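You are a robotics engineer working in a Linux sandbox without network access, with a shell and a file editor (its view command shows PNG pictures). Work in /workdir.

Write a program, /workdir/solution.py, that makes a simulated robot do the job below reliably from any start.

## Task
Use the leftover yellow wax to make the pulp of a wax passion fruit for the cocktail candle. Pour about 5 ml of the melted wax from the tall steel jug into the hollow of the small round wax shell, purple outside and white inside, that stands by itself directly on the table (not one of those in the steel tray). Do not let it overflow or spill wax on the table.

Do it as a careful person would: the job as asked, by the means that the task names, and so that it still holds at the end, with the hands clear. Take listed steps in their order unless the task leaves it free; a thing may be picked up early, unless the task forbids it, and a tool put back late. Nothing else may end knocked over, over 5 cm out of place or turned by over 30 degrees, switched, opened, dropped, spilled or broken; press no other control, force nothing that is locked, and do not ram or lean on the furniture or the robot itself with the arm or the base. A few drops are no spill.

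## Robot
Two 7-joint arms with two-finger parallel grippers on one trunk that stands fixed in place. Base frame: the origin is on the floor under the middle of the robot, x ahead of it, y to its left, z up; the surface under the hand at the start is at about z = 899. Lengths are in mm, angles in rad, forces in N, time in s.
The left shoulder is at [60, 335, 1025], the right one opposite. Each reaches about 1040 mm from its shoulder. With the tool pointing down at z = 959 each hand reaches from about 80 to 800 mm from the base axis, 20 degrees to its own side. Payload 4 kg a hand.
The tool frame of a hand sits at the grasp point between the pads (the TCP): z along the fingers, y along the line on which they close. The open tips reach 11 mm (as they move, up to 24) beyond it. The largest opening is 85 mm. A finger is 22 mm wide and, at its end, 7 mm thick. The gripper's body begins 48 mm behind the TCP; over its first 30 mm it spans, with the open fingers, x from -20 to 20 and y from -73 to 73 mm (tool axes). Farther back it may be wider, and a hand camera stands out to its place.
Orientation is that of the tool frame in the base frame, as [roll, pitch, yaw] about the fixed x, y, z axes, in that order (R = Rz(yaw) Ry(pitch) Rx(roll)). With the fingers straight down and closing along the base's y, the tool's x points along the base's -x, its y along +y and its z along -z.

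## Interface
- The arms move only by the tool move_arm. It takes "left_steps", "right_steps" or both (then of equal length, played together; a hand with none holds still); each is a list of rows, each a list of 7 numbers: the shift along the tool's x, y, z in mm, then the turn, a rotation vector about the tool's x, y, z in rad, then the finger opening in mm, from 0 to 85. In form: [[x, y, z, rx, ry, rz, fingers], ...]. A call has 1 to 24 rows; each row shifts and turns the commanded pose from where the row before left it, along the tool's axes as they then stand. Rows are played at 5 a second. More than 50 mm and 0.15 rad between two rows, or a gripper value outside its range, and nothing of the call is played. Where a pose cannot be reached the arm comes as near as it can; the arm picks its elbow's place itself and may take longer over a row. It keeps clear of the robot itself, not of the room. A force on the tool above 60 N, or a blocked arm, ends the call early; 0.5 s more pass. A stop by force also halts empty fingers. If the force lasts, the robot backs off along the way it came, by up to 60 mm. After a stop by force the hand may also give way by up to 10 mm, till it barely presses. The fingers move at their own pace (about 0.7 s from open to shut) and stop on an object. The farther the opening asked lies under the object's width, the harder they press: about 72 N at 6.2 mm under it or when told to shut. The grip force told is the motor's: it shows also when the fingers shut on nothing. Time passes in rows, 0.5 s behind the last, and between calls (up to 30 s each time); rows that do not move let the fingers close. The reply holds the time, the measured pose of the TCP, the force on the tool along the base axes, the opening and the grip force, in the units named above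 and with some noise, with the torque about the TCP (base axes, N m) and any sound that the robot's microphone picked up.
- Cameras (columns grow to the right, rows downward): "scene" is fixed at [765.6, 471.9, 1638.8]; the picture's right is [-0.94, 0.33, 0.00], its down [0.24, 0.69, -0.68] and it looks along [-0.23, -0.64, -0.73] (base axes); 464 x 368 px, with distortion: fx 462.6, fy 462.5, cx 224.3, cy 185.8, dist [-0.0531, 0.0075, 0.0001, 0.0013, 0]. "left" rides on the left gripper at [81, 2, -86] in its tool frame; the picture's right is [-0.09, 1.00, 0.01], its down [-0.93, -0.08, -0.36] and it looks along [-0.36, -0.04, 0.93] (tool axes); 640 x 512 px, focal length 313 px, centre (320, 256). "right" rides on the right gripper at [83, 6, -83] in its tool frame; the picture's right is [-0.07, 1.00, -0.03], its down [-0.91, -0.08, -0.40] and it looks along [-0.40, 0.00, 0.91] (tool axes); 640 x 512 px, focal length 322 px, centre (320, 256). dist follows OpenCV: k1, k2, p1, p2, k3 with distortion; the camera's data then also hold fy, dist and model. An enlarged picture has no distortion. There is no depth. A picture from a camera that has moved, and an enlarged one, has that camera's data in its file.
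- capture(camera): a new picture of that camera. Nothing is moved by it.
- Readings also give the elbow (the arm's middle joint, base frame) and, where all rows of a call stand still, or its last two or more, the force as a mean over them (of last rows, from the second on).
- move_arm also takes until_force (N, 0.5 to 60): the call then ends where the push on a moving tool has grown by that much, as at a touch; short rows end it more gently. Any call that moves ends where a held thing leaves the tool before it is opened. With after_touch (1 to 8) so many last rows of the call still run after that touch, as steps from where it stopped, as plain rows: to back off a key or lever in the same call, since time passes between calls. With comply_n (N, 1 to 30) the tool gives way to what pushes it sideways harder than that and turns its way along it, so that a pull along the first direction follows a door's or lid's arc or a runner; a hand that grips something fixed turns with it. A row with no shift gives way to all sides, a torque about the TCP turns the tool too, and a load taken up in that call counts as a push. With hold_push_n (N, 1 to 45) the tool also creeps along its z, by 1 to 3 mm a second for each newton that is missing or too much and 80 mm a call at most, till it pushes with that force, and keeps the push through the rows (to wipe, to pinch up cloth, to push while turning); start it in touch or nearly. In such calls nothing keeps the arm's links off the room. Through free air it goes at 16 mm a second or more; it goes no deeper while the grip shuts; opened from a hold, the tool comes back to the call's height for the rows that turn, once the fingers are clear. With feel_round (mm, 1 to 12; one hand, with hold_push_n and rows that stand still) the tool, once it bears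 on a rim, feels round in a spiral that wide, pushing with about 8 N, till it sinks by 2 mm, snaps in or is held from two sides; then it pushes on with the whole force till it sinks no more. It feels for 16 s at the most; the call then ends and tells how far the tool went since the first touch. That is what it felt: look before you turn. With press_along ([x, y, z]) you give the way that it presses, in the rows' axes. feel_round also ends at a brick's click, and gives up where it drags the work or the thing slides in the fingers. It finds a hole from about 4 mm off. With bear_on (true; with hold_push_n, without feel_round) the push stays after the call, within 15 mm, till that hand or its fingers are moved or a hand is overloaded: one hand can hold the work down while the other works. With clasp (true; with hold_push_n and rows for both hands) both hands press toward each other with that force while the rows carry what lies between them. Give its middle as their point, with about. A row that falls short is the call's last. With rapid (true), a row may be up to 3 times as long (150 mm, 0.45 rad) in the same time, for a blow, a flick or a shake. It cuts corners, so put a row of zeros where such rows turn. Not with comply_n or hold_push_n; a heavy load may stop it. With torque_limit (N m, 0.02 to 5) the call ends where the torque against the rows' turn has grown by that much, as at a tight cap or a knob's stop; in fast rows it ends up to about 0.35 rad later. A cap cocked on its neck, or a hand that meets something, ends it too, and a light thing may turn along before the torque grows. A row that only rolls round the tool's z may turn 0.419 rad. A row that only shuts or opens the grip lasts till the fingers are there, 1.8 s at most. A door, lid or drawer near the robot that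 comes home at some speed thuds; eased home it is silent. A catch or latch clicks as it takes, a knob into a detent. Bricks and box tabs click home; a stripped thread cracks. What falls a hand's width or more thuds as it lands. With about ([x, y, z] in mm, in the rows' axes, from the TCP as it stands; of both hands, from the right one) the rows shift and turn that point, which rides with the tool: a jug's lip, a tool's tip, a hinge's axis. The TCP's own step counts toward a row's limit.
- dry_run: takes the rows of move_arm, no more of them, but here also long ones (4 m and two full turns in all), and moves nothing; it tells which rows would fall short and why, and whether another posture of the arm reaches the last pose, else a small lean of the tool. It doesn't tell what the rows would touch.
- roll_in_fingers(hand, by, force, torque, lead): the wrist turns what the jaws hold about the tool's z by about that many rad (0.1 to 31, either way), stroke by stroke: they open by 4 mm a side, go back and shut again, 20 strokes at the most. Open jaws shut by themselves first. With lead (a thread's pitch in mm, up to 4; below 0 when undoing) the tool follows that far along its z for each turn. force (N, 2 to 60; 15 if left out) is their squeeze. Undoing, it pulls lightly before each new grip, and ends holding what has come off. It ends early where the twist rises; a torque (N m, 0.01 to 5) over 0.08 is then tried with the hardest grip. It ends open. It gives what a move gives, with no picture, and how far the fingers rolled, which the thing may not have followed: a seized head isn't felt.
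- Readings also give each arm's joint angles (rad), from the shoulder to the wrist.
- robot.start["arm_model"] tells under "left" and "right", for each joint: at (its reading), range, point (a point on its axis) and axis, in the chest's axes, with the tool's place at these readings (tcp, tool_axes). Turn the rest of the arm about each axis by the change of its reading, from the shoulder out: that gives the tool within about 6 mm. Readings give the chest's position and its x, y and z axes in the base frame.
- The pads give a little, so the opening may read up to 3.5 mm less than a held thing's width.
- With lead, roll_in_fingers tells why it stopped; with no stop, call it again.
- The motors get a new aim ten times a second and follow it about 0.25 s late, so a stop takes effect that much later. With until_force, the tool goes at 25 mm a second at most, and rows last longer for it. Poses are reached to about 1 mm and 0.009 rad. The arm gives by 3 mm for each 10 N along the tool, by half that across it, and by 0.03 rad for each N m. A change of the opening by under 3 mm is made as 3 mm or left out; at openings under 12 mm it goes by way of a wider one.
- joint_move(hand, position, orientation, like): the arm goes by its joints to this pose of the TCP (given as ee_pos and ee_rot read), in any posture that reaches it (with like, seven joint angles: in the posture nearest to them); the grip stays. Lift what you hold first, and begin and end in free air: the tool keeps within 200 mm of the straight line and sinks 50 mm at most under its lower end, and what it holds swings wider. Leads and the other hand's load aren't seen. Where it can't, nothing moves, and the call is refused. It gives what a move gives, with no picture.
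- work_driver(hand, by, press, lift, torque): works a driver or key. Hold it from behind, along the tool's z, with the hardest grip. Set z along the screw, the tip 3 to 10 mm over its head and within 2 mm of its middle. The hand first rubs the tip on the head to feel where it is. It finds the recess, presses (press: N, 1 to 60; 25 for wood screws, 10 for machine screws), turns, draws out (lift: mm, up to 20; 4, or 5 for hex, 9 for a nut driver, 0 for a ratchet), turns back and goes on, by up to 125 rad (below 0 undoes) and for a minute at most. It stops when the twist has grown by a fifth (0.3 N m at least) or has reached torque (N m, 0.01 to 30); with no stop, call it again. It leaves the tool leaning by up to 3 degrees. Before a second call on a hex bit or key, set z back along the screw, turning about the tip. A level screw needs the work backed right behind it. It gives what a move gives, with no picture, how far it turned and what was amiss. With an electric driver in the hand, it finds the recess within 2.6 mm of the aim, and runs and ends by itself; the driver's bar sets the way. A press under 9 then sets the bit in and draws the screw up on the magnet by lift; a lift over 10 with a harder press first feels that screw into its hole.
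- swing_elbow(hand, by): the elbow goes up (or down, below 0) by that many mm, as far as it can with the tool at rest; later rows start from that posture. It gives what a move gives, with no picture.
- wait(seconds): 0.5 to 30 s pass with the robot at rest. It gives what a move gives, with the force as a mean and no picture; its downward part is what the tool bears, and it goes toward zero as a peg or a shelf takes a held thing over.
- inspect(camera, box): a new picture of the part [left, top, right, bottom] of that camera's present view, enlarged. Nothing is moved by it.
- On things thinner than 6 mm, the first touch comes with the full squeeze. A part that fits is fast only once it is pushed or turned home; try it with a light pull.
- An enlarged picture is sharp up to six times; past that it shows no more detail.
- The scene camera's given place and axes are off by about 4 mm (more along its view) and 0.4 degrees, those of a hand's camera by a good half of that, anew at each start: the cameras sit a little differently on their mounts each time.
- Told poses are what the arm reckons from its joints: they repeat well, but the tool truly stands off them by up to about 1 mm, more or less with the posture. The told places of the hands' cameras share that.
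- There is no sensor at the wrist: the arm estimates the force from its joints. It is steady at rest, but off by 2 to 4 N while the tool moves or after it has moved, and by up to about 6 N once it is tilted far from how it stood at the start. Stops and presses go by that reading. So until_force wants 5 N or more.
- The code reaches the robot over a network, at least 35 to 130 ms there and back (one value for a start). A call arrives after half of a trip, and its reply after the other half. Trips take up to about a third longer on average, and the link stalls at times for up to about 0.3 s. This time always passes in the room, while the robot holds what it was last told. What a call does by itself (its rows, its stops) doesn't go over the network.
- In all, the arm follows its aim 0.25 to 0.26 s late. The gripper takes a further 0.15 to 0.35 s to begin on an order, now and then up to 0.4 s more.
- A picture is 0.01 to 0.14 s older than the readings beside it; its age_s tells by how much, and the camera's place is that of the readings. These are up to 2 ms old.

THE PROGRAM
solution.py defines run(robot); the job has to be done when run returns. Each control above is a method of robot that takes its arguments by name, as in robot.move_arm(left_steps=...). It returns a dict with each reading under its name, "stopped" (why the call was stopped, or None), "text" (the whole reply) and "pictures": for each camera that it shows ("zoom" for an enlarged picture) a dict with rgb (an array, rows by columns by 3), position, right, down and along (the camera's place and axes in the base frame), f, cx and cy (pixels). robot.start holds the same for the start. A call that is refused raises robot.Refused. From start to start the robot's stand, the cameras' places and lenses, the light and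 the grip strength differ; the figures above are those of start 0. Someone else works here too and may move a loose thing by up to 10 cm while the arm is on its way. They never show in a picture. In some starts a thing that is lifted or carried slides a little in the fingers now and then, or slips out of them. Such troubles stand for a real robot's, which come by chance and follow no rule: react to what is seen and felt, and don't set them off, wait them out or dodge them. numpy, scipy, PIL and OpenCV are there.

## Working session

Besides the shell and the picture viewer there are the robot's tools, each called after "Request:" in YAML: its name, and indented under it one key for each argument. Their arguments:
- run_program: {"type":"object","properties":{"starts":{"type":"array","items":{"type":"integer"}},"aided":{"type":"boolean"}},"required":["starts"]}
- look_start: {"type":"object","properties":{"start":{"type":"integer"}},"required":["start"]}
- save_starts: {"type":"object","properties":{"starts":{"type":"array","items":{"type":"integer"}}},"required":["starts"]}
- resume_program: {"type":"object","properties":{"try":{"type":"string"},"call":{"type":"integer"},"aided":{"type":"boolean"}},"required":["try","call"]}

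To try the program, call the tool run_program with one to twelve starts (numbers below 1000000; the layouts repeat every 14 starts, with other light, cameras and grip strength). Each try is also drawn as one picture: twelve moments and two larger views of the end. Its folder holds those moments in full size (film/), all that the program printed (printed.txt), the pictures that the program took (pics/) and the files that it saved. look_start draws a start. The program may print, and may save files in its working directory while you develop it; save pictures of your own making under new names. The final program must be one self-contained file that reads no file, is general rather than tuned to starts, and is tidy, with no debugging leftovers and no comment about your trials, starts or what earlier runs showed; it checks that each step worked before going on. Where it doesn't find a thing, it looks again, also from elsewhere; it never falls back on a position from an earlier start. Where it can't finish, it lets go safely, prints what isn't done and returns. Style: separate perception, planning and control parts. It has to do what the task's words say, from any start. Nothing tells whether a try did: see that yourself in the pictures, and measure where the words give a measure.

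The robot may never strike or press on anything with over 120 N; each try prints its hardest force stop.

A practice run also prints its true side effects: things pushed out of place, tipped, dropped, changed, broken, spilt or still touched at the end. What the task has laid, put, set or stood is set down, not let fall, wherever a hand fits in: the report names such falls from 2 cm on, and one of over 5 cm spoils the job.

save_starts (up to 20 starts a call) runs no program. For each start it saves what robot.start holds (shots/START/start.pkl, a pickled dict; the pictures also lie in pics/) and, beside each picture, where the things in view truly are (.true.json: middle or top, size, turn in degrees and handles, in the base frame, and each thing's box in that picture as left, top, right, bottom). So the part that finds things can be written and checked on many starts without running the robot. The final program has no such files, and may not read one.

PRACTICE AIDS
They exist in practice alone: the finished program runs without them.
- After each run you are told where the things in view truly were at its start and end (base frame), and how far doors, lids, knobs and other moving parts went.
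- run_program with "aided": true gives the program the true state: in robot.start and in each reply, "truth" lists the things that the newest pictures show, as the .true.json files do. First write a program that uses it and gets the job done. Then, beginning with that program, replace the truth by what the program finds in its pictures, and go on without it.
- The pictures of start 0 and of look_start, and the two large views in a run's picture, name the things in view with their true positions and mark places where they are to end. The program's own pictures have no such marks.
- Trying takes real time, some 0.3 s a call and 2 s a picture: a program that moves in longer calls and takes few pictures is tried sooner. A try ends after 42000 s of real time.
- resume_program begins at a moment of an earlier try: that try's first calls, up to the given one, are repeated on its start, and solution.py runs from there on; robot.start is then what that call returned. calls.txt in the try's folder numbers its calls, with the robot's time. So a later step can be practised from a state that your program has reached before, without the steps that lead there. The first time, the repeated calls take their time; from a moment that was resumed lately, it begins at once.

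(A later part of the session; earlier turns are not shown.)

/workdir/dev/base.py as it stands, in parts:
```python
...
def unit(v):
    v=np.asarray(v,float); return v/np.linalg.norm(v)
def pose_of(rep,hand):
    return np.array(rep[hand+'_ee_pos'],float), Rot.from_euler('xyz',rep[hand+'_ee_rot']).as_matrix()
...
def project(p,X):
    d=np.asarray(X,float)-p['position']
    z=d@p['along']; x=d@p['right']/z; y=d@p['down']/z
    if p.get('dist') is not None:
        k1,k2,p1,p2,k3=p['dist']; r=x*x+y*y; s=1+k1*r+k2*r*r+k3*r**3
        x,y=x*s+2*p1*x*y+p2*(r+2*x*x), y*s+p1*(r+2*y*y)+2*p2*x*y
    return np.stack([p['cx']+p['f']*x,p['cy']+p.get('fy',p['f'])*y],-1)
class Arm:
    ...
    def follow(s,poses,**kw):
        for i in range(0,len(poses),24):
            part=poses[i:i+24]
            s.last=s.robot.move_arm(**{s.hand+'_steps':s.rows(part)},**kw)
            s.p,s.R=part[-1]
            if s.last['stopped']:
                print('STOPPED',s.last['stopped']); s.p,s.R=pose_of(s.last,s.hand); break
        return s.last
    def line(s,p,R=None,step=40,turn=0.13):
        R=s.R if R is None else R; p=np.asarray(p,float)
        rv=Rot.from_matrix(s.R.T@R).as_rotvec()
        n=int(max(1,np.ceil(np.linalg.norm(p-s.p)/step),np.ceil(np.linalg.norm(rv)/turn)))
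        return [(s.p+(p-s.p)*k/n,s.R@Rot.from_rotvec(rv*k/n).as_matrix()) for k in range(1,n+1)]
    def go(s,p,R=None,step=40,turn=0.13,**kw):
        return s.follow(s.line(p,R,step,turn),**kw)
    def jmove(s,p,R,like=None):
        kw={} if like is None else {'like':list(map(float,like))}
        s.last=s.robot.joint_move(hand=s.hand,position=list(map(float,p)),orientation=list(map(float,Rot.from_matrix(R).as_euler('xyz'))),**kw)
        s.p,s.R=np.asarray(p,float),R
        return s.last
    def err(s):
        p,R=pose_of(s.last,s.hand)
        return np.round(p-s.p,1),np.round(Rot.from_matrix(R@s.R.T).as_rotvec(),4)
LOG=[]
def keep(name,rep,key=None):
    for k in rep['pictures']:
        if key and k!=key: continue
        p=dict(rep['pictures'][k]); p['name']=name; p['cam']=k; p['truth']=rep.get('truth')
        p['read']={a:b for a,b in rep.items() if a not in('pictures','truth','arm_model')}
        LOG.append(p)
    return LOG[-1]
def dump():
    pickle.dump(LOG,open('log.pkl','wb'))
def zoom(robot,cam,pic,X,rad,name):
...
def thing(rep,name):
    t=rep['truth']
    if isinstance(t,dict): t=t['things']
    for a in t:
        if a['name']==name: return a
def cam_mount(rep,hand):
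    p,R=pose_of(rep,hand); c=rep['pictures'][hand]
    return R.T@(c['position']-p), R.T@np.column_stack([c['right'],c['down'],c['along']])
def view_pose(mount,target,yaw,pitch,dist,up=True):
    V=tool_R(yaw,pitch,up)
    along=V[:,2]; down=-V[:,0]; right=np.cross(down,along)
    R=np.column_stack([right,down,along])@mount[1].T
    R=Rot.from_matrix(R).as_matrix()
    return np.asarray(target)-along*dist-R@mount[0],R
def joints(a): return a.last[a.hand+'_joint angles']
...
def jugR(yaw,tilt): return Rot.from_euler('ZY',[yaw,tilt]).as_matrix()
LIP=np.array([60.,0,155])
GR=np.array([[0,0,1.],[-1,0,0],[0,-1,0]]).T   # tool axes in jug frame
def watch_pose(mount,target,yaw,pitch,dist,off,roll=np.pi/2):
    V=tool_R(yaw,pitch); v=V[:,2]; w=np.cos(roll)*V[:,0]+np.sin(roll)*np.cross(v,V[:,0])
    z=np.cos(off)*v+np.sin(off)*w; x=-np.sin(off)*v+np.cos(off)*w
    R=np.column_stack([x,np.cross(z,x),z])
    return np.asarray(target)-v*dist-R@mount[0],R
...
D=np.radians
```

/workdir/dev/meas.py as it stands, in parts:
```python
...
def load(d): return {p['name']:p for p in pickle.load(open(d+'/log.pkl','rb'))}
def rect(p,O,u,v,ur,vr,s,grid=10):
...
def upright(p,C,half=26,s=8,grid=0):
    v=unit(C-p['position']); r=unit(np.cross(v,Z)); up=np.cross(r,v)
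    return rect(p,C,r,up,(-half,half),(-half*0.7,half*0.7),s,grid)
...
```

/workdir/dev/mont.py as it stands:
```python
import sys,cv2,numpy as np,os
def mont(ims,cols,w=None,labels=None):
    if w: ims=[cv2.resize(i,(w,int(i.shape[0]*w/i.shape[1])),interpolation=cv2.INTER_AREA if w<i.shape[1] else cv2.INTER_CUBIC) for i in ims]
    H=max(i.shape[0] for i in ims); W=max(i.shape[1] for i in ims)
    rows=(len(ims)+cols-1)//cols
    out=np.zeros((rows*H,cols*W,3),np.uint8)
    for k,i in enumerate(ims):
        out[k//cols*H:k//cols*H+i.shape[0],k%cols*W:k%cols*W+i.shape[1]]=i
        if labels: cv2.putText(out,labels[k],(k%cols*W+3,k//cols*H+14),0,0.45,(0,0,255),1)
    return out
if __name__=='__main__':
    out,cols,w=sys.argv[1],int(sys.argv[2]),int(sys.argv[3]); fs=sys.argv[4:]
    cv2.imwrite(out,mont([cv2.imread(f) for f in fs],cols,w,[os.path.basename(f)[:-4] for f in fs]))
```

View /workdir/view/a.png

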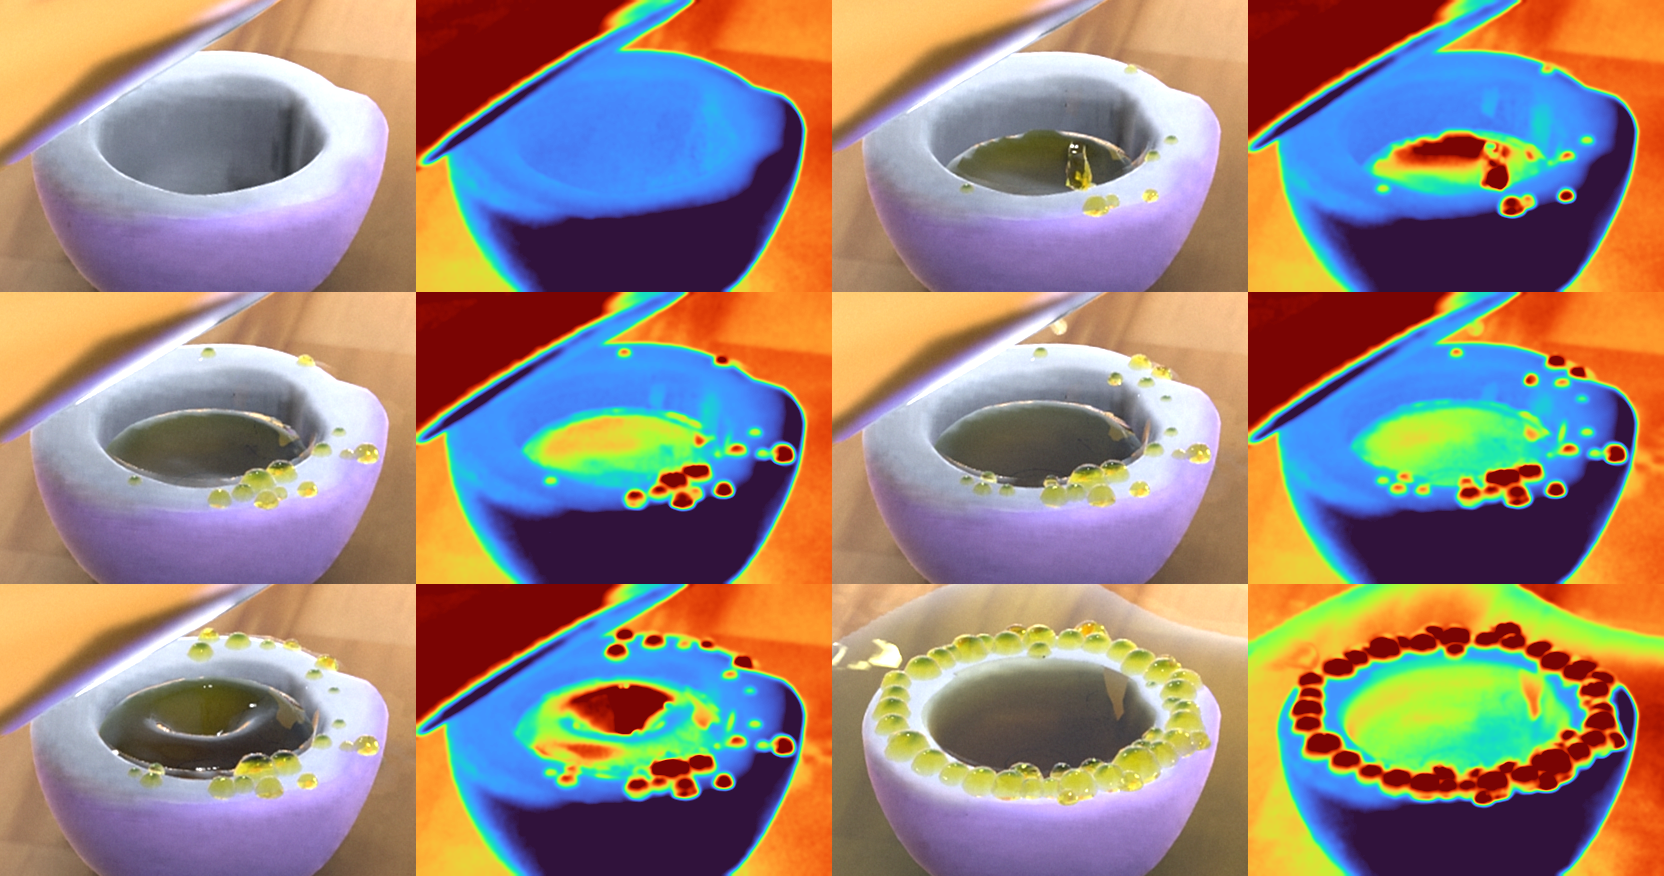

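```bash
cd /workdir; cat >> dev/base.py <<'EOF'
import warnings; warnings.filterwarnings('ignore')
from scipy import ndimage as ndi
def sample(img,uv):
    uv=np.asarray(uv,np.float32)-0.5; sh=uv.shape[:-1]; m=uv.reshape(sh[0],-1,2)
    return cv2.remap(img,m[...,0],m[...,1],cv2.INTER_LINEAR,borderMode=cv2.BORDER_REPLICATE).reshape(sh+img.shape[2:])
def warm(rgb,sig=1.5):
    f=cv2.GaussianBlur(rgb.astype(np.float32),(0,0),sig)+4
    return np.log((f[...,0]+f[...,1])/2/f[...,2])
def lum(rgb,sig=1.5):
    return np.log(cv2.GaussianBlur(rgb.astype(np.float32).mean(-1),(0,0),sig)+4)
class Gauge:
    def __init__(s,p,C):
        v=C-p['position']; s.el=np.arctan2(-v[2],np.hypot(*v[:2])); s.a=unit([v[0],v[1],0]); s.r=np.cross(s.a,Z)
        g=np.arange(-30,30,0.25); X,Y=np.meshgrid(g,g)
        uv=project(p,C+X[...,None]*s.r+Y[...,None]*s.a)
        blue=np.log(cv2.GaussianBlur(p['rgb'].min(-1).astype(np.float32),(0,0),1.5)+4)
        I=sample(blue,uv); k=np.arange(-19,19.01,0.25); r=np.hypot(*np.meshgrid(k,k))
        a=((r>15)&(r<18)).astype(np.float32); b=((r>10.5)&(r<13.5)).astype(np.float32)
        sc=cv2.filter2D(I,-1,a/a.sum()-b/b.sum()); j=np.argmax(sc*(np.hypot(X,Y)<12))
        s.C=C+X.flat[j]*s.r+Y.flat[j]*s.a; print('mouth',s.C.round(1),sc.flat[j])
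        s.x=np.arange(-8,8.1,0.5); s.gap=np.arange(0,26,0.2)
        y=np.sqrt(14.3**2-s.x**2)[None]-s.gap[:,None]
        s.ok=np.hypot(y,s.x[None])<13.3
        s.uv=project(p,s.C+s.x[None,:,None]*s.r+y[...,None]*s.a)
        s.ref(p)
    def ref(s,p): s.base=sample(warm(p['rgb']),s.uv); s.white=np.median(s.base[s.ok]); s.vis=s.ok&(s.base<s.white+0.12)
    def read(s,p):
        w=(sample(warm(p['rgb']),s.uv)-s.white>0.16)
        e=np.where(s.vis,np.where(w,1,-1),0).sum(1)
        c=np.r_[np.cumsum(e[::-1])[::-1],0]
        return round(float(np.argmax(c)*0.2),1), round(float(w[s.vis].mean()),3)
EOF
cat > dev/ex4.py <<'EOF'
def run(robot):
    S=robot.start
    jug=thing(S,'steel pouring jug'); sh=thing(S,'wax fruit shell')
    H=np.array(jug['handles'][0]); yaw=np.radians(jug['yaw']); C=np.array(sh['centre']); C[2]=sh['foot_top_z'][1]; T=jug['foot_top_z'][0]
    R=Arm(robot,'right'); L=Arm(robot,'left')
    mR=cam_mount(S,'right'); mL=cam_mount(S,'left')
    def look(arm,name,X=None,rad=0):
        p=keep(name,robot.capture(camera=arm.hand))
        if rad: zoom(robot,arm.hand,p,X,rad,name+'_z')
        return p
    def st(n):
        r=L.last; j=thing(r,'steel pouring jug')
        print(n,r['clock'],L.err(),r['left_gripper_width'],r['left_moment'],j and (j['centre'],j['handles'],j['tilt'],j['yaw']))
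    sc=S['pictures']['scene']
    try:
        G=np.array([-95,4,108])
        psi=D(50)
        R.go([450,-250,1200])
        R.jmove(*view_pose(mR,np.array(jug['centre'])+22*jugR(yaw,0)[:,0],D(30),D(80),300)); look(R,'jtop',np.array(jug['centre'])+22*jugR(yaw,0)[:,0],110)
        R.go(*watch_pose(mR,C,psi+D(55),D(30),380,D(50))); print(joints(R),R.err())
        Rj=jugR(yaw,0); O=H-Rj@[-94.3,0,100]
        P=O+Rj@G; Q=Rj@GR
        L.jmove(P-Q[:,2]*130+60*Z,Q,like=[0.2,0.9,-0.4,1.9,0.3,-1.1,0.2])
        L.grip=26
        L.go(P-Q[:,2]*80); look(L,'pre')
        jug=thing(L.last,'steel pouring jug'); H=np.array(jug['handles'][0]); yaw=np.radians(jug['yaw'])
        Rj=jugR(yaw,0); O=H-Rj@[-94.3,0,100]
        P=O+Rj@G; Q=Rj@GR
        L.go(P-Q[:,2]*80)
        L.go(P,step=12); st('at')
        L.grip=0
        L.go(P); st('shut'); look(L,'shut')
        L.go(P+20*Z,step=4); st('lift'); look(L,'lift')
        sh=thing(L.last,'wax fruit shell'); C[:2]=sh['centre'][:2]
        pr=look(R,'rempty',C,26); g=Gauge(LOG[-1],C)
        lip0=O+Rj@LIP+20*Z
        def at(lip,y,t):
            Rj=jugR(y,t); return lip+Rj@(G-LIP),Rj@GR
        u=jugR(psi,0)[:,0]
        lip1=C-BACK*u+HIGH*Z
        def tilt(t):
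            lip=lip1.copy(); lip[2]=max(lip1[2],T+8+155*np.cos(D(t))-8.5*np.sin(D(t)))
            return at(lip,psi,D(t))
        path=[]
        t=70
        for k in range(1,41):
            a=min(1,k/30); lip=lip0+(lip1-lip0)*a; b=D(t)*k/40
            lip[2]=max(lip1[2],T+20+155*np.cos(b)-8.5*np.sin(b))
            path.append(at(lip,yaw+(psi-yaw)*a,b))
        L.follow(path); st('tilt'); look(L,'tilt')
        L.follow([tilt(a) for a in np.arange(70.25,75.1,0.25)]); t=75
        def meas(n):
            z=zoom(robot,'right',pr,C,26,n); r=g.read(z)
            Rm=pose_of(L.last,'left')[1]@GR.T
            print(n,L.last['clock'],'%.2f'%np.degrees(np.arccos(Rm[2,2])),r); return z,r
        z,_=meas('ref'); g.ref(z)
        seen=0; prev=26; n=0
        while t<88 and n<70:
            n+=1
            L.follow([tilt(t)])
            z,(gap,fr)=meas('p%02d_%.2f'%(n,t))
            if fr<0.02 and not seen: g.ref(z); t+=0.25; continue
            seen+=1
            if seen<8: zoom(robot,'scene',sc,C+10*Z,45,'s%02d'%n)
            if gap<6: break
            if gap>prev-0.7: t+=0.07
            prev=gap
        L.follow([tilt(t-1.5),tilt(t-3),tilt(t-4)]); st('back'); meas('back'); look(L,'backl')
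        L.follow(L.line(*path[-1],turn=0.04)+path[::-1][1:]+[(P+20*Z,Q)])
        meas('end'); zoom(robot,'scene',sc,C,40,'send')
        L.go(P,step=2.5); st('down'); L.grip=26; L.go(P); L.go(P-Q[:,2]*100,step=15); st('off')
        R.go(*watch_pose(mR,C,D(90),D(55),300,D(50))); look(R,'e55',C,28)
        R.go(*watch_pose(mR,C,D(60),D(82),340,D(45),roll=0.3)); look(R,'e82',C,28)
    finally:
        dump()
EOF
(cat dev/base.py; echo "BACK,HIGH=6,15"; cat dev/ex4.py) > solution.py
```

```text
(no output)
```

Request:
run_program:
  starts: [0,14]
  aided: true

```text
start 0: the program ran to its end; ended at 102 s after 105 calls; force stops 0; side effects: none; picture: runs/005_start0/film.png
truly, at the start (base frame, mm): steel pouring jug middle [689.0, -47.0, 977.0], turned 52.0 degrees; wax fruit shell middle [800.0, 28.0, 910.0], turned -103.0 degrees; cardboard wick holder middle [785.0, 199.0, 1066.0], turned -130.0 degrees; kitchen scale tare button middle [603.0, 412.0, 918.0], slid to -0.0 (shut 0.0, open 2.0); cocktail glass candle middle [782.0, 200.0, 1002.0], turned -130.0 degrees; waxy teaspoon middle [649.0, -209.0, 905.0], turned 34.0 degrees
truly, at the end (base frame, mm): steel pouring jug middle [690.0, -48.0, 977.0], turned 52.0 degrees; wax fruit shell middle [800.0, 28.0, 910.0], turned -103.0 degrees; cardboard wick holder middle [785.0, 199.0, 1066.0], turned -130.0 degrees; waxy teaspoon middle [649.0, -209.0, 905.0], turned 34.0 degrees; cocktail glass candle middle [782.0, 200.0, 1002.0], turned -130.0 degrees; silk flower garland middle [920.0, -6.0, 925.0], turned -93.0 degrees; garland stem middle [933.0, 75.0, 929.0], turned to 0.0 degrees (shut 0.0, open 70.0); garland stem middle [927.0, -86.0, 931.0], turned to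 0.0 degrees (shut 0.0, open 70.0); garland stem middle [919.0, -159.0, 925.0], turned to 0.2 degrees (shut 0.0, open 70.0); garland stem middle [930.0, 163.0, 926.0], turned to 0.5 degrees (shut 0.0, open 70.0); garland stem middle [916.0, -241.0, 931.0], turned to 0.0 degrees (shut 0.0, open 70.0); garland stem middle [946.0, 248.0, 924.0], turned to 0.0 degrees (shut 0.0, open 70.0); garland stem middle [902.0, -310.0, 925.0], turned to 0.6 degrees (shut 0.0, open 70.0); garland stem middle [944.0, 349.0, 929.0], turned to -0.4 degrees (shut 0.0, open 70.0)
truly, parts that move: kitchen scale tare button slides from 0 (shut) to 2 (open) mm: -0 at the start, -0 to -0 on the way, -0 at the end; garland stem turns from 0 (shut) to 70 (open) degrees: 0 at the start, 0 to 0 on the way, 0 at the end; garland stem turns from 0 (shut) to 70 (open) degrees: 0.2 at the start, 0.2 to 0.2 on the way, 0.2 at the end; garland stem turns from 0 (shut) to 70 (open) degrees: 0 at the start, 0 to 0 on the way, 0 at the end; garland stem turns from 0 (shut) to 70 (open) degrees: 0 at the start, 0 to 0 on the way, 0 at the end; garland stem turns from 0 (shut) to 70 (open) degrees: 0.6 at the start, 0.6 to 0.6 on the way, 0.6 at the end; garland stem turns from 0 (shut) to 70 (open) degrees: 0.5 at the start, 0.5 to 0.5 on the way, 0.5 at the end; garland stem turns from 0 (shut) to 70 (open) degrees: 0 at the start, 0 to 0 on the way, 0 at the end
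[-0.143, 0.935, -0.016, 1.021, -1.421, 0.956, 0.663] (array([-0.3,  1.2,  1.2]), array([0.003 , 0.0029, 0.0028]))
at 27.6 (array([-0.3, -0. , -0.3]), array([ 0.0001,  0.0002, -0.0014])) 25.5 [-0.44, 0.34, 0.2] ([689.0, -47.0, 977.0], [[645.0, -104.0, 999.0]], 0, 52.0)
shut 29.3 (array([-0.5,  0.4, -0.2]), array([0.0005, 0.0007, 0.0006])) 2.9 [-0.51, 0.22, 0.2] ([689.0, -47.0, 977.0], [[644.0, -104.0, 999.0]], 0, 52.0)
lift 31.1 (array([ 0.1, -0.3,  0. ]), array([-0.    ,  0.0002, -0.0032])) 2.9 [-0.63, 0.22, 0.28] ([689.0, -48.0, 996.0], [[644.0, -105.0, 1019.0]], 0, 52.0)
mouth [798.9  29.3 920. ] 0.43257546
tilt 40.9 (array([ 0.4,  0.4, -0.2]), array([-0.0011, -0.0013, -0.0013])) 2.9 [-0.29, 0.04, 0.24] ([732.0, -54.0, 1015.0], [[729.0, -56.0, 1090.0]], 70, 49.0)
ref 45.7 74.70 (26.0, 0.0)
p01_75.00 46.7 74.70 (26.0, 0.0)
p02_75.25 47.7 75.22 (26.0, 0.0)
p03_75.50 48.8 75.62 (26.0, 0.0)
p04_75.75 49.8 75.62 (26.0, 0.0)
p05_76.00 50.8 76.02 (26.0, 0.0)
p06_76.25 51.9 76.02 (26.0, 0.0)
p07_76.50 53.0 76.48 (26.0, 0.0)
p08_76.75 54.0 76.94 (26.0, 0.0)
p09_77.00 55.0 76.94 (26.0, 0.0)
p10_77.25 56.0 77.22 (26.0, 0.0)
p11_77.50 57.1 77.22 (26.0, 0.0)
p12_77.75 58.1 77.57 (26.0, 0.0)
p13_78.00 59.1 78.08 (26.0, 0.0)
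p14_78.25 60.2 78.08 (26.0, 0.0)
p15_78.50 61.2 78.43 (26.0, 0.0)
p16_78.75 62.3 78.77 (26.0, 0.0)
p17_79.00 63.3 78.71 (26.0, 0.0)
p18_79.25 64.3 79.34 (26.0, 0.0)
p19_79.50 65.4 79.63 (26.0, 0.0)
p20_79.75 66.4 79.63 (26.0, 0.0)
p21_80.00 67.4 79.92 (26.0, 0.0)
p22_80.25 68.4 80.20 (26.0, 0.005)
p23_80.50 69.4 80.20 (26.0, 0.0)
p24_80.75 70.5 80.72 (26.0, 0.016)
p25_81.00 71.5 81.00 (26.0, 0.015)
p26_81.25 72.5 81.00 (19.6, 0.292)
p27_81.25 73.7 81.00 (14.4, 0.416)
p28_81.25 74.8 81.00 (11.8, 0.544)
p29_81.25 76.1 81.00 (11.6, 0.592)
p30_81.32 77.2 81.29 (7.2, 0.726)
p31_81.32 78.4 81.29 (2.4, 0.832)
back 80.0 (array([0.1, 0.4, 0.4]), array([-0.0034, -0.002 ,  0.0005])) 2.9 [-0.31, 0.14, 0.31] ([736.0, -48.0, 999.0], [[740.0, -43.0, 1074.0]], 77, 49.0)
back 80.0 77.39 (2.8, 0.828)
end 90.4 0.01 (0.0, 0.998)
down 93.0 (array([ 0.7, -0. ,  0.8]), array([-0.    , -0.0002,  0.0016])) 2.9 [-0.18, 0.31, 0.3] ([690.0, -48.0, 977.0], [[645.0, -105.0, 1000.0]], 0, 52.0)
off 96.4 (array([0.6, 0.6, 1.6]), array([ 0.0002, -0.0001, -0.0024])) 26.1 [-0.13, 0.26, 0.14] ([690.0, -48.0, 977.0], [[646.0, -104.0, 999.0]], 0, 52.0)

start 14: the program ran to its end; ended at 98 s after 122 calls; force stops 0; side effects: none; picture: runs/005_start14/film.png
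truly, at the start (base frame, mm): steel pouring jug middle [689.0, -47.0, 977.0], turned 52.0 degrees; wax fruit shell middle [800.0, 28.0, 910.0], turned -103.0 degrees; waxy teaspoon middle [649.0, -209.0, 905.0], turned 34.0 degrees; cardboard wick holder middle [785.0, 200.0, 1066.0], turned -130.0 degrees; kitchen scale tare button middle [603.0, 412.0, 918.0], slid to -0.0 (shut 0.0, open 2.0)
truly, at the end (base frame, mm): steel pouring jug middle [686.0, -53.0, 977.0], turned 51.0 degrees; wax fruit shell middle [800.0, 28.0, 910.0], turned -103.0 degrees; cardboard wick holder middle [785.0, 200.0, 1066.0], turned -130.0 degrees; cocktail glass candle middle [782.0, 200.0, 1002.0], turned -130.0 degrees; silk flower garland middle [920.0, -6.0, 925.0], turned -93.0 degrees; garland stem middle [933.0, 75.0, 929.0], turned to 0.0 degrees (shut 0.0, open 70.0); garland stem middle [927.0, -86.0, 931.0], turned to 0.0 degrees (shut 0.0, open 70.0); garland stem middle [919.0, -159.0, 925.0], turned to 0.2 degrees (shut 0.0, open 70.0); garland stem middle [930.0, 163.0, 926.0], turned to 0.5 degrees (shut 0.0, open 70.0); garland stem middle [916.0, -241.0, 931.0], turned to 0.0 degrees (shut 0.0, open 70.0); garland stem middle [946.0, 248.0, 924.0], turned to 0.0 degrees (shut 0.0, open 70.0); garland stem middle [902.0, -310.0, 925.0], turned to 0.6 degrees (shut 0.0, open 70.0); garland stem middle [944.0, 349.0, 929.0], turned to -0.4 degrees (shut 0.0, open 70.0)
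truly, parts that move: kitchen scale tare button slides from 0 (shut) to 2 (open) mm: -0 at the start, -0 to -0 on the way, -0 at the end; garland stem turns from 0 (shut) to 70 (open) degrees: 0 at the start, 0 to 0 on the way, 0 at the end; garland stem turns from 0 (shut) to 70 (open) degrees: 0.2 at the start, 0.2 to 0.2 on the way, 0.2 at the end; garland stem turns from 0 (shut) to 70 (open) degrees: 0 at the start, 0 to 0 on the way, 0 at the end; garland stem turns from 0 (shut) to 70 (open) degrees: 0 at the start, 0 to 0 on the way, 0 at the end; garland stem turns from 0 (shut) to 70 (open) degrees: 0.5 at the start, 0.5 to 0.5 on the way, 0.5 at the end; garland stem turns from 0 (shut) to 70 (open) degrees: 0.6 at the start, 0.6 to 0.6 on the way, 0.6 at the end; garland stem turns from 0 (shut) to 70 (open) degrees: 0 at the start, 0 to 0 on the way, 0 at the end
 0.2]), array([ 0.0034, -0.0017, -0.0022])) 26.3 [0.47, 0.15, -0.55] ([689.0, -47.0, 977.0], [[645.0, -104.0, 999.0]], 0, 52.0)
shut 27.5 (array([-0.4,  0.4,  0.4]), array([ 0.0002,  0.0001, -0.0024])) 2.8 [0.4, 0.24, -0.57] ([688.0, -48.0, 977.0], [[644.0, -104.0, 999.0]], 0, 52.0)
lift 29.2 (array([-0. , -0.1,  0.2]), array([-0.0068,  0.0006,  0.0006])) 2.8 [0.26, 0.37, -0.72] ([688.0, -48.0, 995.0], [[644.0, -105.0, 1018.0]], 0, 52.0)
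mouth [801.6  23.8 920. ] 0.4207154
tilt 38.6 (array([ 0.5,  0.3, -0.5]), array([ 0.0019, -0.0038, -0.0023])) 2.8 [0.57, 0.23, -0.43] ([731.0, -55.0, 1015.0], [[728.0, -58.0, 1090.0]], 69, 49.0)
ref 43.3 75.16 (26.0, 0.0)
p01_75.00 44.1 75.10 (26.0, 0.0)
p02_75.25 44.9 75.10 (26.0, 0.0)
p03_75.50 45.8 75.50 (26.0, 0.004)
p04_75.75 46.6 76.02 (26.0, 0.0)
p05_76.00 47.4 76.02 (26.0, 0.0)
p06_76.25 48.3 76.02 (26.0, 0.0)
p07_76.50 49.1 76.48 (26.0, 0.0)
p08_76.75 49.9 76.88 (26.0, 0.0)
p09_77.00 50.7 76.76 (26.0, 0.0)
p10_77.25 51.6 77.39 (26.0, 0.0)
p11_77.50 52.4 77.39 (26.0, 0.0)
p12_77.75 53.2 77.68 (26.0, 0.0)
p13_78.00 54.1 77.68 (26.0, 0.0)
p14_78.25 54.9 78.20 (26.0, 0.0)
p15_78.50 55.7 78.54 (26.0, 0.0)
p16_78.75 56.6 78.48 (26.0, 0.0)
p17_79.00 57.4 79.00 (26.0, 0.0)
p18_79.25 58.2 79.00 (26.0, 0.0)
p19_79.50 59.0 79.29 (26.0, 0.0)
p20_79.75 59.9 79.80 (26.0, 0.0)
p21_80.00 60.7 79.80 (26.0, 0.0)
p22_80.25 61.6 80.09 (26.0, 0.0)
p23_80.50 62.4 80.60 (26.0, 0.0)
p24_80.75 63.2 80.60 (26.0, 0.153)
p25_80.82 64.1 80.60 (26.0, 0.045)
p26_80.89 65.1 80.60 (23.8, 0.087)
p27_80.89 66.0 80.60 (24.0, 0.083)
p28_80.96 66.9 81.12 (23.2, 0.106)
p29_80.96 67.8 81.00 (18.2, 0.287)
p30_80.96 68.7 81.12 (15.0, 0.417)
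p31_80.96 69.5 81.12 (14.0, 0.459)
p32_80.96 70.3 81.12 (13.6, 0.412)
p33_81.03 71.2 81.12 (18.4, 0.337)
p34_81.10 72.0 81.12 (14.0, 0.52)
p35_81.10 72.8 81.12 (9.4, 0.633)
p36_81.10 73.7 81.12 (8.8, 0.694)
p37_81.17 74.5 81.12 (8.4, 0.679)
p38_81.24 75.3 81.41 (6.6, 0.71)
p39_81.24 76.1 81.29 (5.2, 0.837)
back 77.4 (array([ 0.7, -0. ,  1.4]), array([-0.0004,  0.0006,  0.0024])) 2.8 [0.81, 0.42, -0.7] ([735.0, -50.0, 1001.0], [[738.0, -45.0, 1076.0]], 76, 49.0)
back 77.4 77.28 (4.0, 0.885)
end 87.4 0.33 (4.4, 0.886)
down 89.7 (array([0.8, 0.9, 1.4]), array([-0.0001, -0.0002, -0.0034])) 2.8 [0.31, 0.45, -0.35] ([690.0, -47.0, 977.0], [[645.0, -104.0, 999.0]], 1, 52.0)
off 92.8 (array([0.6, 1. , 1.7]), array([ 0.    ,  0.0002, -0.0014])) 26.0 [0.72, 0.36, -0.33] ([686.0, -53.0, 977.0], [[640.0, -108.0, 999.0]], 0, 51.0)
```

```bash
cd /workdir; python3 - <<'EOF'
import sys,re; sys.path.insert(0,'/workdir/dev')
from meas import *
C=np.array([800,28,920.])
ims=[];lab=[]
for d,pat in (('runs/005_start0','^(p2[4-9]|p3|back$|end|s2[6789]|s3[01]|send|e55_z|e82_z)'),('runs/005_start14','^(p24|p29|p3[0359]|back$|end|s29|s30|send|e55_z|e82_z)')):
    L=load(d)
    for n in L:
        if re.search(pat,n):
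            ims.append(cv2.convertScaleAbs(upright(L[n],C,26,5.5),alpha=1.3)); lab.append(n)
cv2.imwrite('view/a.png',mont(ims,6,labels=lab))
EOF
```

```text
(no output)
```

View /workdir/view/a.png

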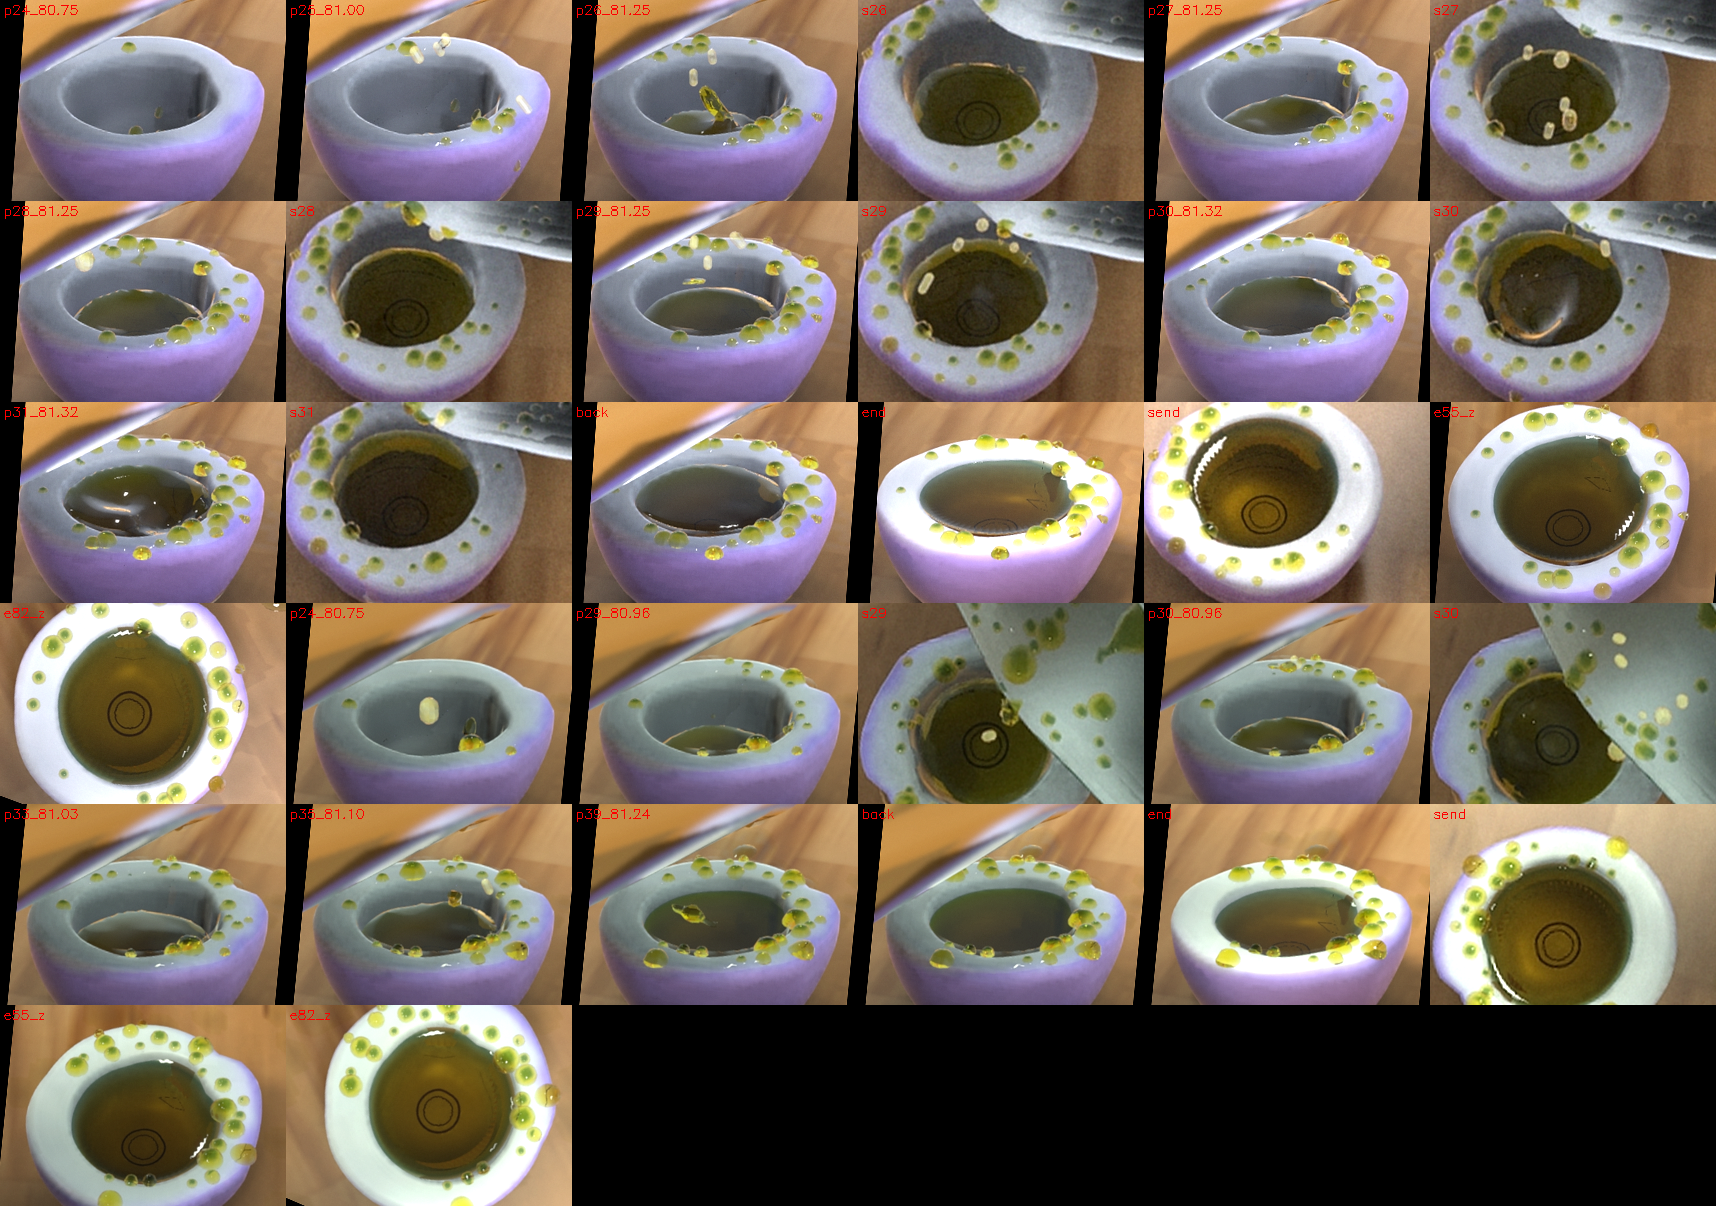

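```bash
cd /workdir; cat > dev/ex5.py <<'EOF'
def run(robot):
    S=robot.start
    jug=thing(S,'steel pouring jug'); sh=thing(S,'wax fruit shell')
    H=np.array(jug['handles'][0]); yaw=np.radians(jug['yaw']); C=np.array(sh['centre']); C[2]=sh['foot_top_z'][1]; T=jug['foot_top_z'][0]
    R=Arm(robot,'right'); L=Arm(robot,'left')
    mR=cam_mount(S,'right'); mL=cam_mount(S,'left')
    def look(arm,name,X=None,rad=0):
        p=keep(name,robot.capture(camera=arm.hand))
        if rad: zoom(robot,arm.hand,p,X,rad,name+'_z')
        return p
    sc=S['pictures']['scene']
    try:
        G=np.array([-95,4,108])
        psi=D(50)
        R.go([450,-250,1200])
        R.jmove(*view_pose(mR,np.array(jug['centre'])+22*jugR(yaw,0)[:,0],D(30),D(80),300))
        W=watch_pose(mR,C,psi+D(55),D(30),380,D(50))
        R.go(*W)
        Rj=jugR(yaw,0); O=H-Rj@[-94.3,0,100]
        P=O+Rj@G; Q=Rj@GR
        L.jmove(P-Q[:,2]*130+60*Z,Q,like=[0.2,0.9,-0.4,1.9,0.3,-1.1,0.2])
        L.grip=26
        L.go(P-Q[:,2]*80)
        L.go(P,step=12)
        L.grip=0
        L.go(P)
        L.go(P+20*Z,step=4)
        pr=look(R,'rempty',C,30); g=Gauge(LOG[-1],C)
        lip0=O+Rj@LIP+20*Z
        def at(lip,y,t):
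            Rj=jugR(y,t); return lip+Rj@(G-LIP),Rj@GR
        u=jugR(psi,0)[:,0]
        lip1=C-BACK*u+HIGH*Z
        def tilt(t):
            lip=lip1.copy(); lip[2]=max(lip1[2],T+8+155*np.cos(D(t))-8.5*np.sin(D(t)))
            return at(lip,psi,D(t))
        path=[]
        t=70
        for k in range(1,41):
            a=min(1,k/30); lip=lip0+(lip1-lip0)*a; b=D(t)*k/40
            lip[2]=max(lip1[2],T+20+155*np.cos(b)-8.5*np.sin(b))
            path.append(at(lip,yaw+(psi-yaw)*a,b))
        L.follow(path)
        def survey(n):
            L.go(*path[-1],turn=0.04); L.go(L.p-L.R[:,2]*110-40*u,step=8)
            look(R,'v30_%d'%n,C,30); zoom(robot,'scene',sc,C,35,'vs_%d_z'%n)
            R.go(*watch_pose(mR,C,psi+D(55),D(55),330,D(50))); look(R,'v55_%d'%n,C,30)
            R.go(*W); L.go(*path[-1],step=8)
        def meas(n):
            z=zoom(robot,'right',pr,C,30,n); r=g.read(z)
            Rm=pose_of(L.last,'left')[1]@GR.T
            print(n,L.last['clock'],'%.2f'%np.degrees(np.arccos(Rm[2,2])),r); return z,r
        survey(0)
        t=79.5
        for dose,target in enumerate([None,24,17,12,8,5]):
            L.follow([tilt(a) for a in np.linspace(70,t-1,16)])
            z,_=meas('ref%d'%dose)
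            if not dose: g.ref(z)
            for n in range(40):
                L.follow([tilt(t)])
                z,(gap,fr)=meas('p%d_%02d'%(dose,n)); LOG.pop()
                if (fr>0.004 and t>80.4 if target is None else gap<target): break
                t+=0.25 if target is None else 0.04
            L.follow([tilt(t-1.5),tilt(t-3),tilt(t-4)])
            survey(dose+1)
    finally:
        dump()
EOF
(cat dev/base.py; echo "BACK,HIGH=9,15"; cat dev/ex5.py) > solution.py
```

```text
(no output)
```

Request:
run_program:
  starts: [14]
  aided: true

```text
start 14: the program ran to its end; ended at 175 s after 152 calls; force stops 0; side effects: pot tipped; pot is still touched; picture: runs/006_start14/film.png
truly, at the start (base frame, mm): steel pouring jug middle [689.0, -47.0, 977.0], turned 52.0 degrees; wax fruit shell middle [800.0, 28.0, 910.0], turned -103.0 degrees; waxy teaspoon middle [649.0, -209.0, 905.0], turned 34.0 degrees; cardboard wick holder middle [785.0, 200.0, 1066.0], turned -130.0 degrees; kitchen scale tare button middle [603.0, 412.0, 918.0], slid to -0.0 (shut 0.0, open 2.0)
truly, at the end (base frame, mm): steel pouring jug middle [728.0, -56.0, 1016.0], turned 50.0 degrees; wax fruit shell middle [800.0, 28.0, 910.0], turned -103.0 degrees; garland stem middle [916.0, -241.0, 931.0], turned to 0.0 degrees (shut 0.0, open 70.0); garland stem middle [919.0, -159.0, 925.0], turned to 0.2 degrees (shut 0.0, open 70.0); garland stem middle [927.0, -86.0, 931.0], turned to 0.0 degrees (shut 0.0, open 70.0); garland stem middle [902.0, -310.0, 925.0], turned to 0.6 degrees (shut 0.0, open 70.0); silk flower garland middle [920.0, -6.0, 925.0], turned -93.0 degrees; garland stem middle [910.0, -401.0, 932.0], turned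 to 0.0 degrees (shut 0.0, open 70.0); waxy teaspoon middle [649.0, -209.0, 905.0], turned 34.0 degrees; cardboard wick holder middle [785.0, 200.0, 1066.0], turned -130.0 degrees; cocktail glass candle middle [782.0, 200.0, 1002.0], turned -130.0 degrees; garland stem middle [933.0, 75.0, 929.0], turned to 0.0 degrees (shut 0.0, open 70.0); garland stem middle [907.0, -481.0, 925.0], turned to -0.0 degrees (shut 0.0, open 70.0); garland stem middle [930.0, 163.0, 926.0], turned to 0.5 degrees (shut 0.0, open 70.0); garland stem middle [946.0, 248.0, 924.0], turned to 0.0 degrees (shut 0.0, open 70.0)
truly, parts that move: kitchen scale tare button slides from 0 (shut) to 2 (open) mm: -0 at the start, -0 to -0 on the way, -0 at the end; garland stem turns from 0 (shut) to 70 (open) degrees: 0 at the start, 0 to 0 on the way, 0 at the end; garland stem turns from 0 (shut) to 70 (open) degrees: 0.2 at the start, 0.2 to 0.2 on the way, 0.2 at the end; garland stem turns from 0 (shut) to 70 (open) degrees: 0 at the start, 0 to 0 on the way, 0 at the end; garland stem turns from 0 (shut) to 70 (open) degrees: 0 at the start, 0 to 0 on the way, 0 at the end; garland stem turns from 0 (shut) to 70 (open) degrees: 0.5 at the start, 0.5 to 0.5 on the way, 0.5 at the end; garland stem turns from 0 (shut) to 70 (open) degrees: 0.6 at the start, 0.6 to 0.6 on the way, 0.6 at the end; garland stem turns from 0 (shut) to 70 (open) degrees: 0 at the start, 0 to 0 on the way, 0 at the end
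mouth [801.4  23.7 920. ] 0.41745314
ref0 54.0 78.60 (26.0, 0.0)
p0_00 54.8 79.46 (26.0, 0.0)
p0_01 55.7 79.92 (26.0, 0.0)
p0_02 56.5 79.80 (26.0, 0.0)
p0_03 57.3 80.37 (26.0, 0.0)
p0_04 58.1 80.32 (26.0, 0.0)
p0_05 59.0 80.60 (26.0, 0.0)
p0_06 59.8 81.12 (26.0, 0.0)
p0_07 60.7 81.12 (26.0, 0.042)
ref1 77.4 79.97 (26.0, 0.0)
p1_00 78.2 81.29 (26.0, 0.0)
p1_01 79.0 81.18 (25.8, 0.03)
p1_02 79.9 81.18 (21.8, 0.118)
ref2 98.0 80.37 (14.6, 0.386)
p2_00 98.8 81.41 (14.6, 0.379)
ref3 116.0 80.32 (14.2, 0.435)
p3_00 116.8 81.52 (14.2, 0.43)
p3_01 117.7 81.52 (12.6, 0.451)
p3_02 118.5 81.52 (11.0, 0.56)
ref4 135.8 80.37 (11.8, 0.545)
p4_00 136.6 81.41 (11.6, 0.548)
p4_01 137.5 81.41 (9.4, 0.653)
p4_02 138.3 81.41 (9.4, 0.654)
p4_03 139.1 81.41 (10.0, 0.589)
p4_04 139.9 81.41 (10.0, 0.59)
p4_05 140.8 81.41 (10.0, 0.592)
p4_06 141.6 81.69 (10.0, 0.577)
p4_07 142.4 81.69 (8.8, 0.679)
p4_08 143.2 81.69 (7.8, 0.71)
ref5 159.9 81.00 (7.0, 0.692)
p5_00 160.7 81.92 (7.0, 0.69)
p5_01 161.6 81.92 (4.4, 0.828)
```

```bash
cd /workdir; python3 - <<'EOF'
import sys,re; sys.path.insert(0,'/workdir/dev')
from meas import *
C=np.array([800,28,920.])
L=load('runs/006_start14')
ims=[];lab=[]
for v in ('vs','v55','v30'):
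    g=Gauge(L[v+'_0_z'],C); print(v,np.degrees(g.el))
    for n in (0,1,2,4,6):
        ims.append(rect(L['%s_%d_z'%(v,n)],g.C,g.r,g.a,(-20,20),(-20,20),9,5)); lab.append('')
cv2.imwrite('view/a.png',mont(ims,5))
EOF
```

```text
mouth [801.6  34.4 920. ] 0.66785604
vs 84.98368025217951
mouth [801.6  24.8 920. ] 0.58308655
v55 54.913138455238325
mouth [801.5  23.5 920. ] 0.42166966
v30 29.95078181904213
```

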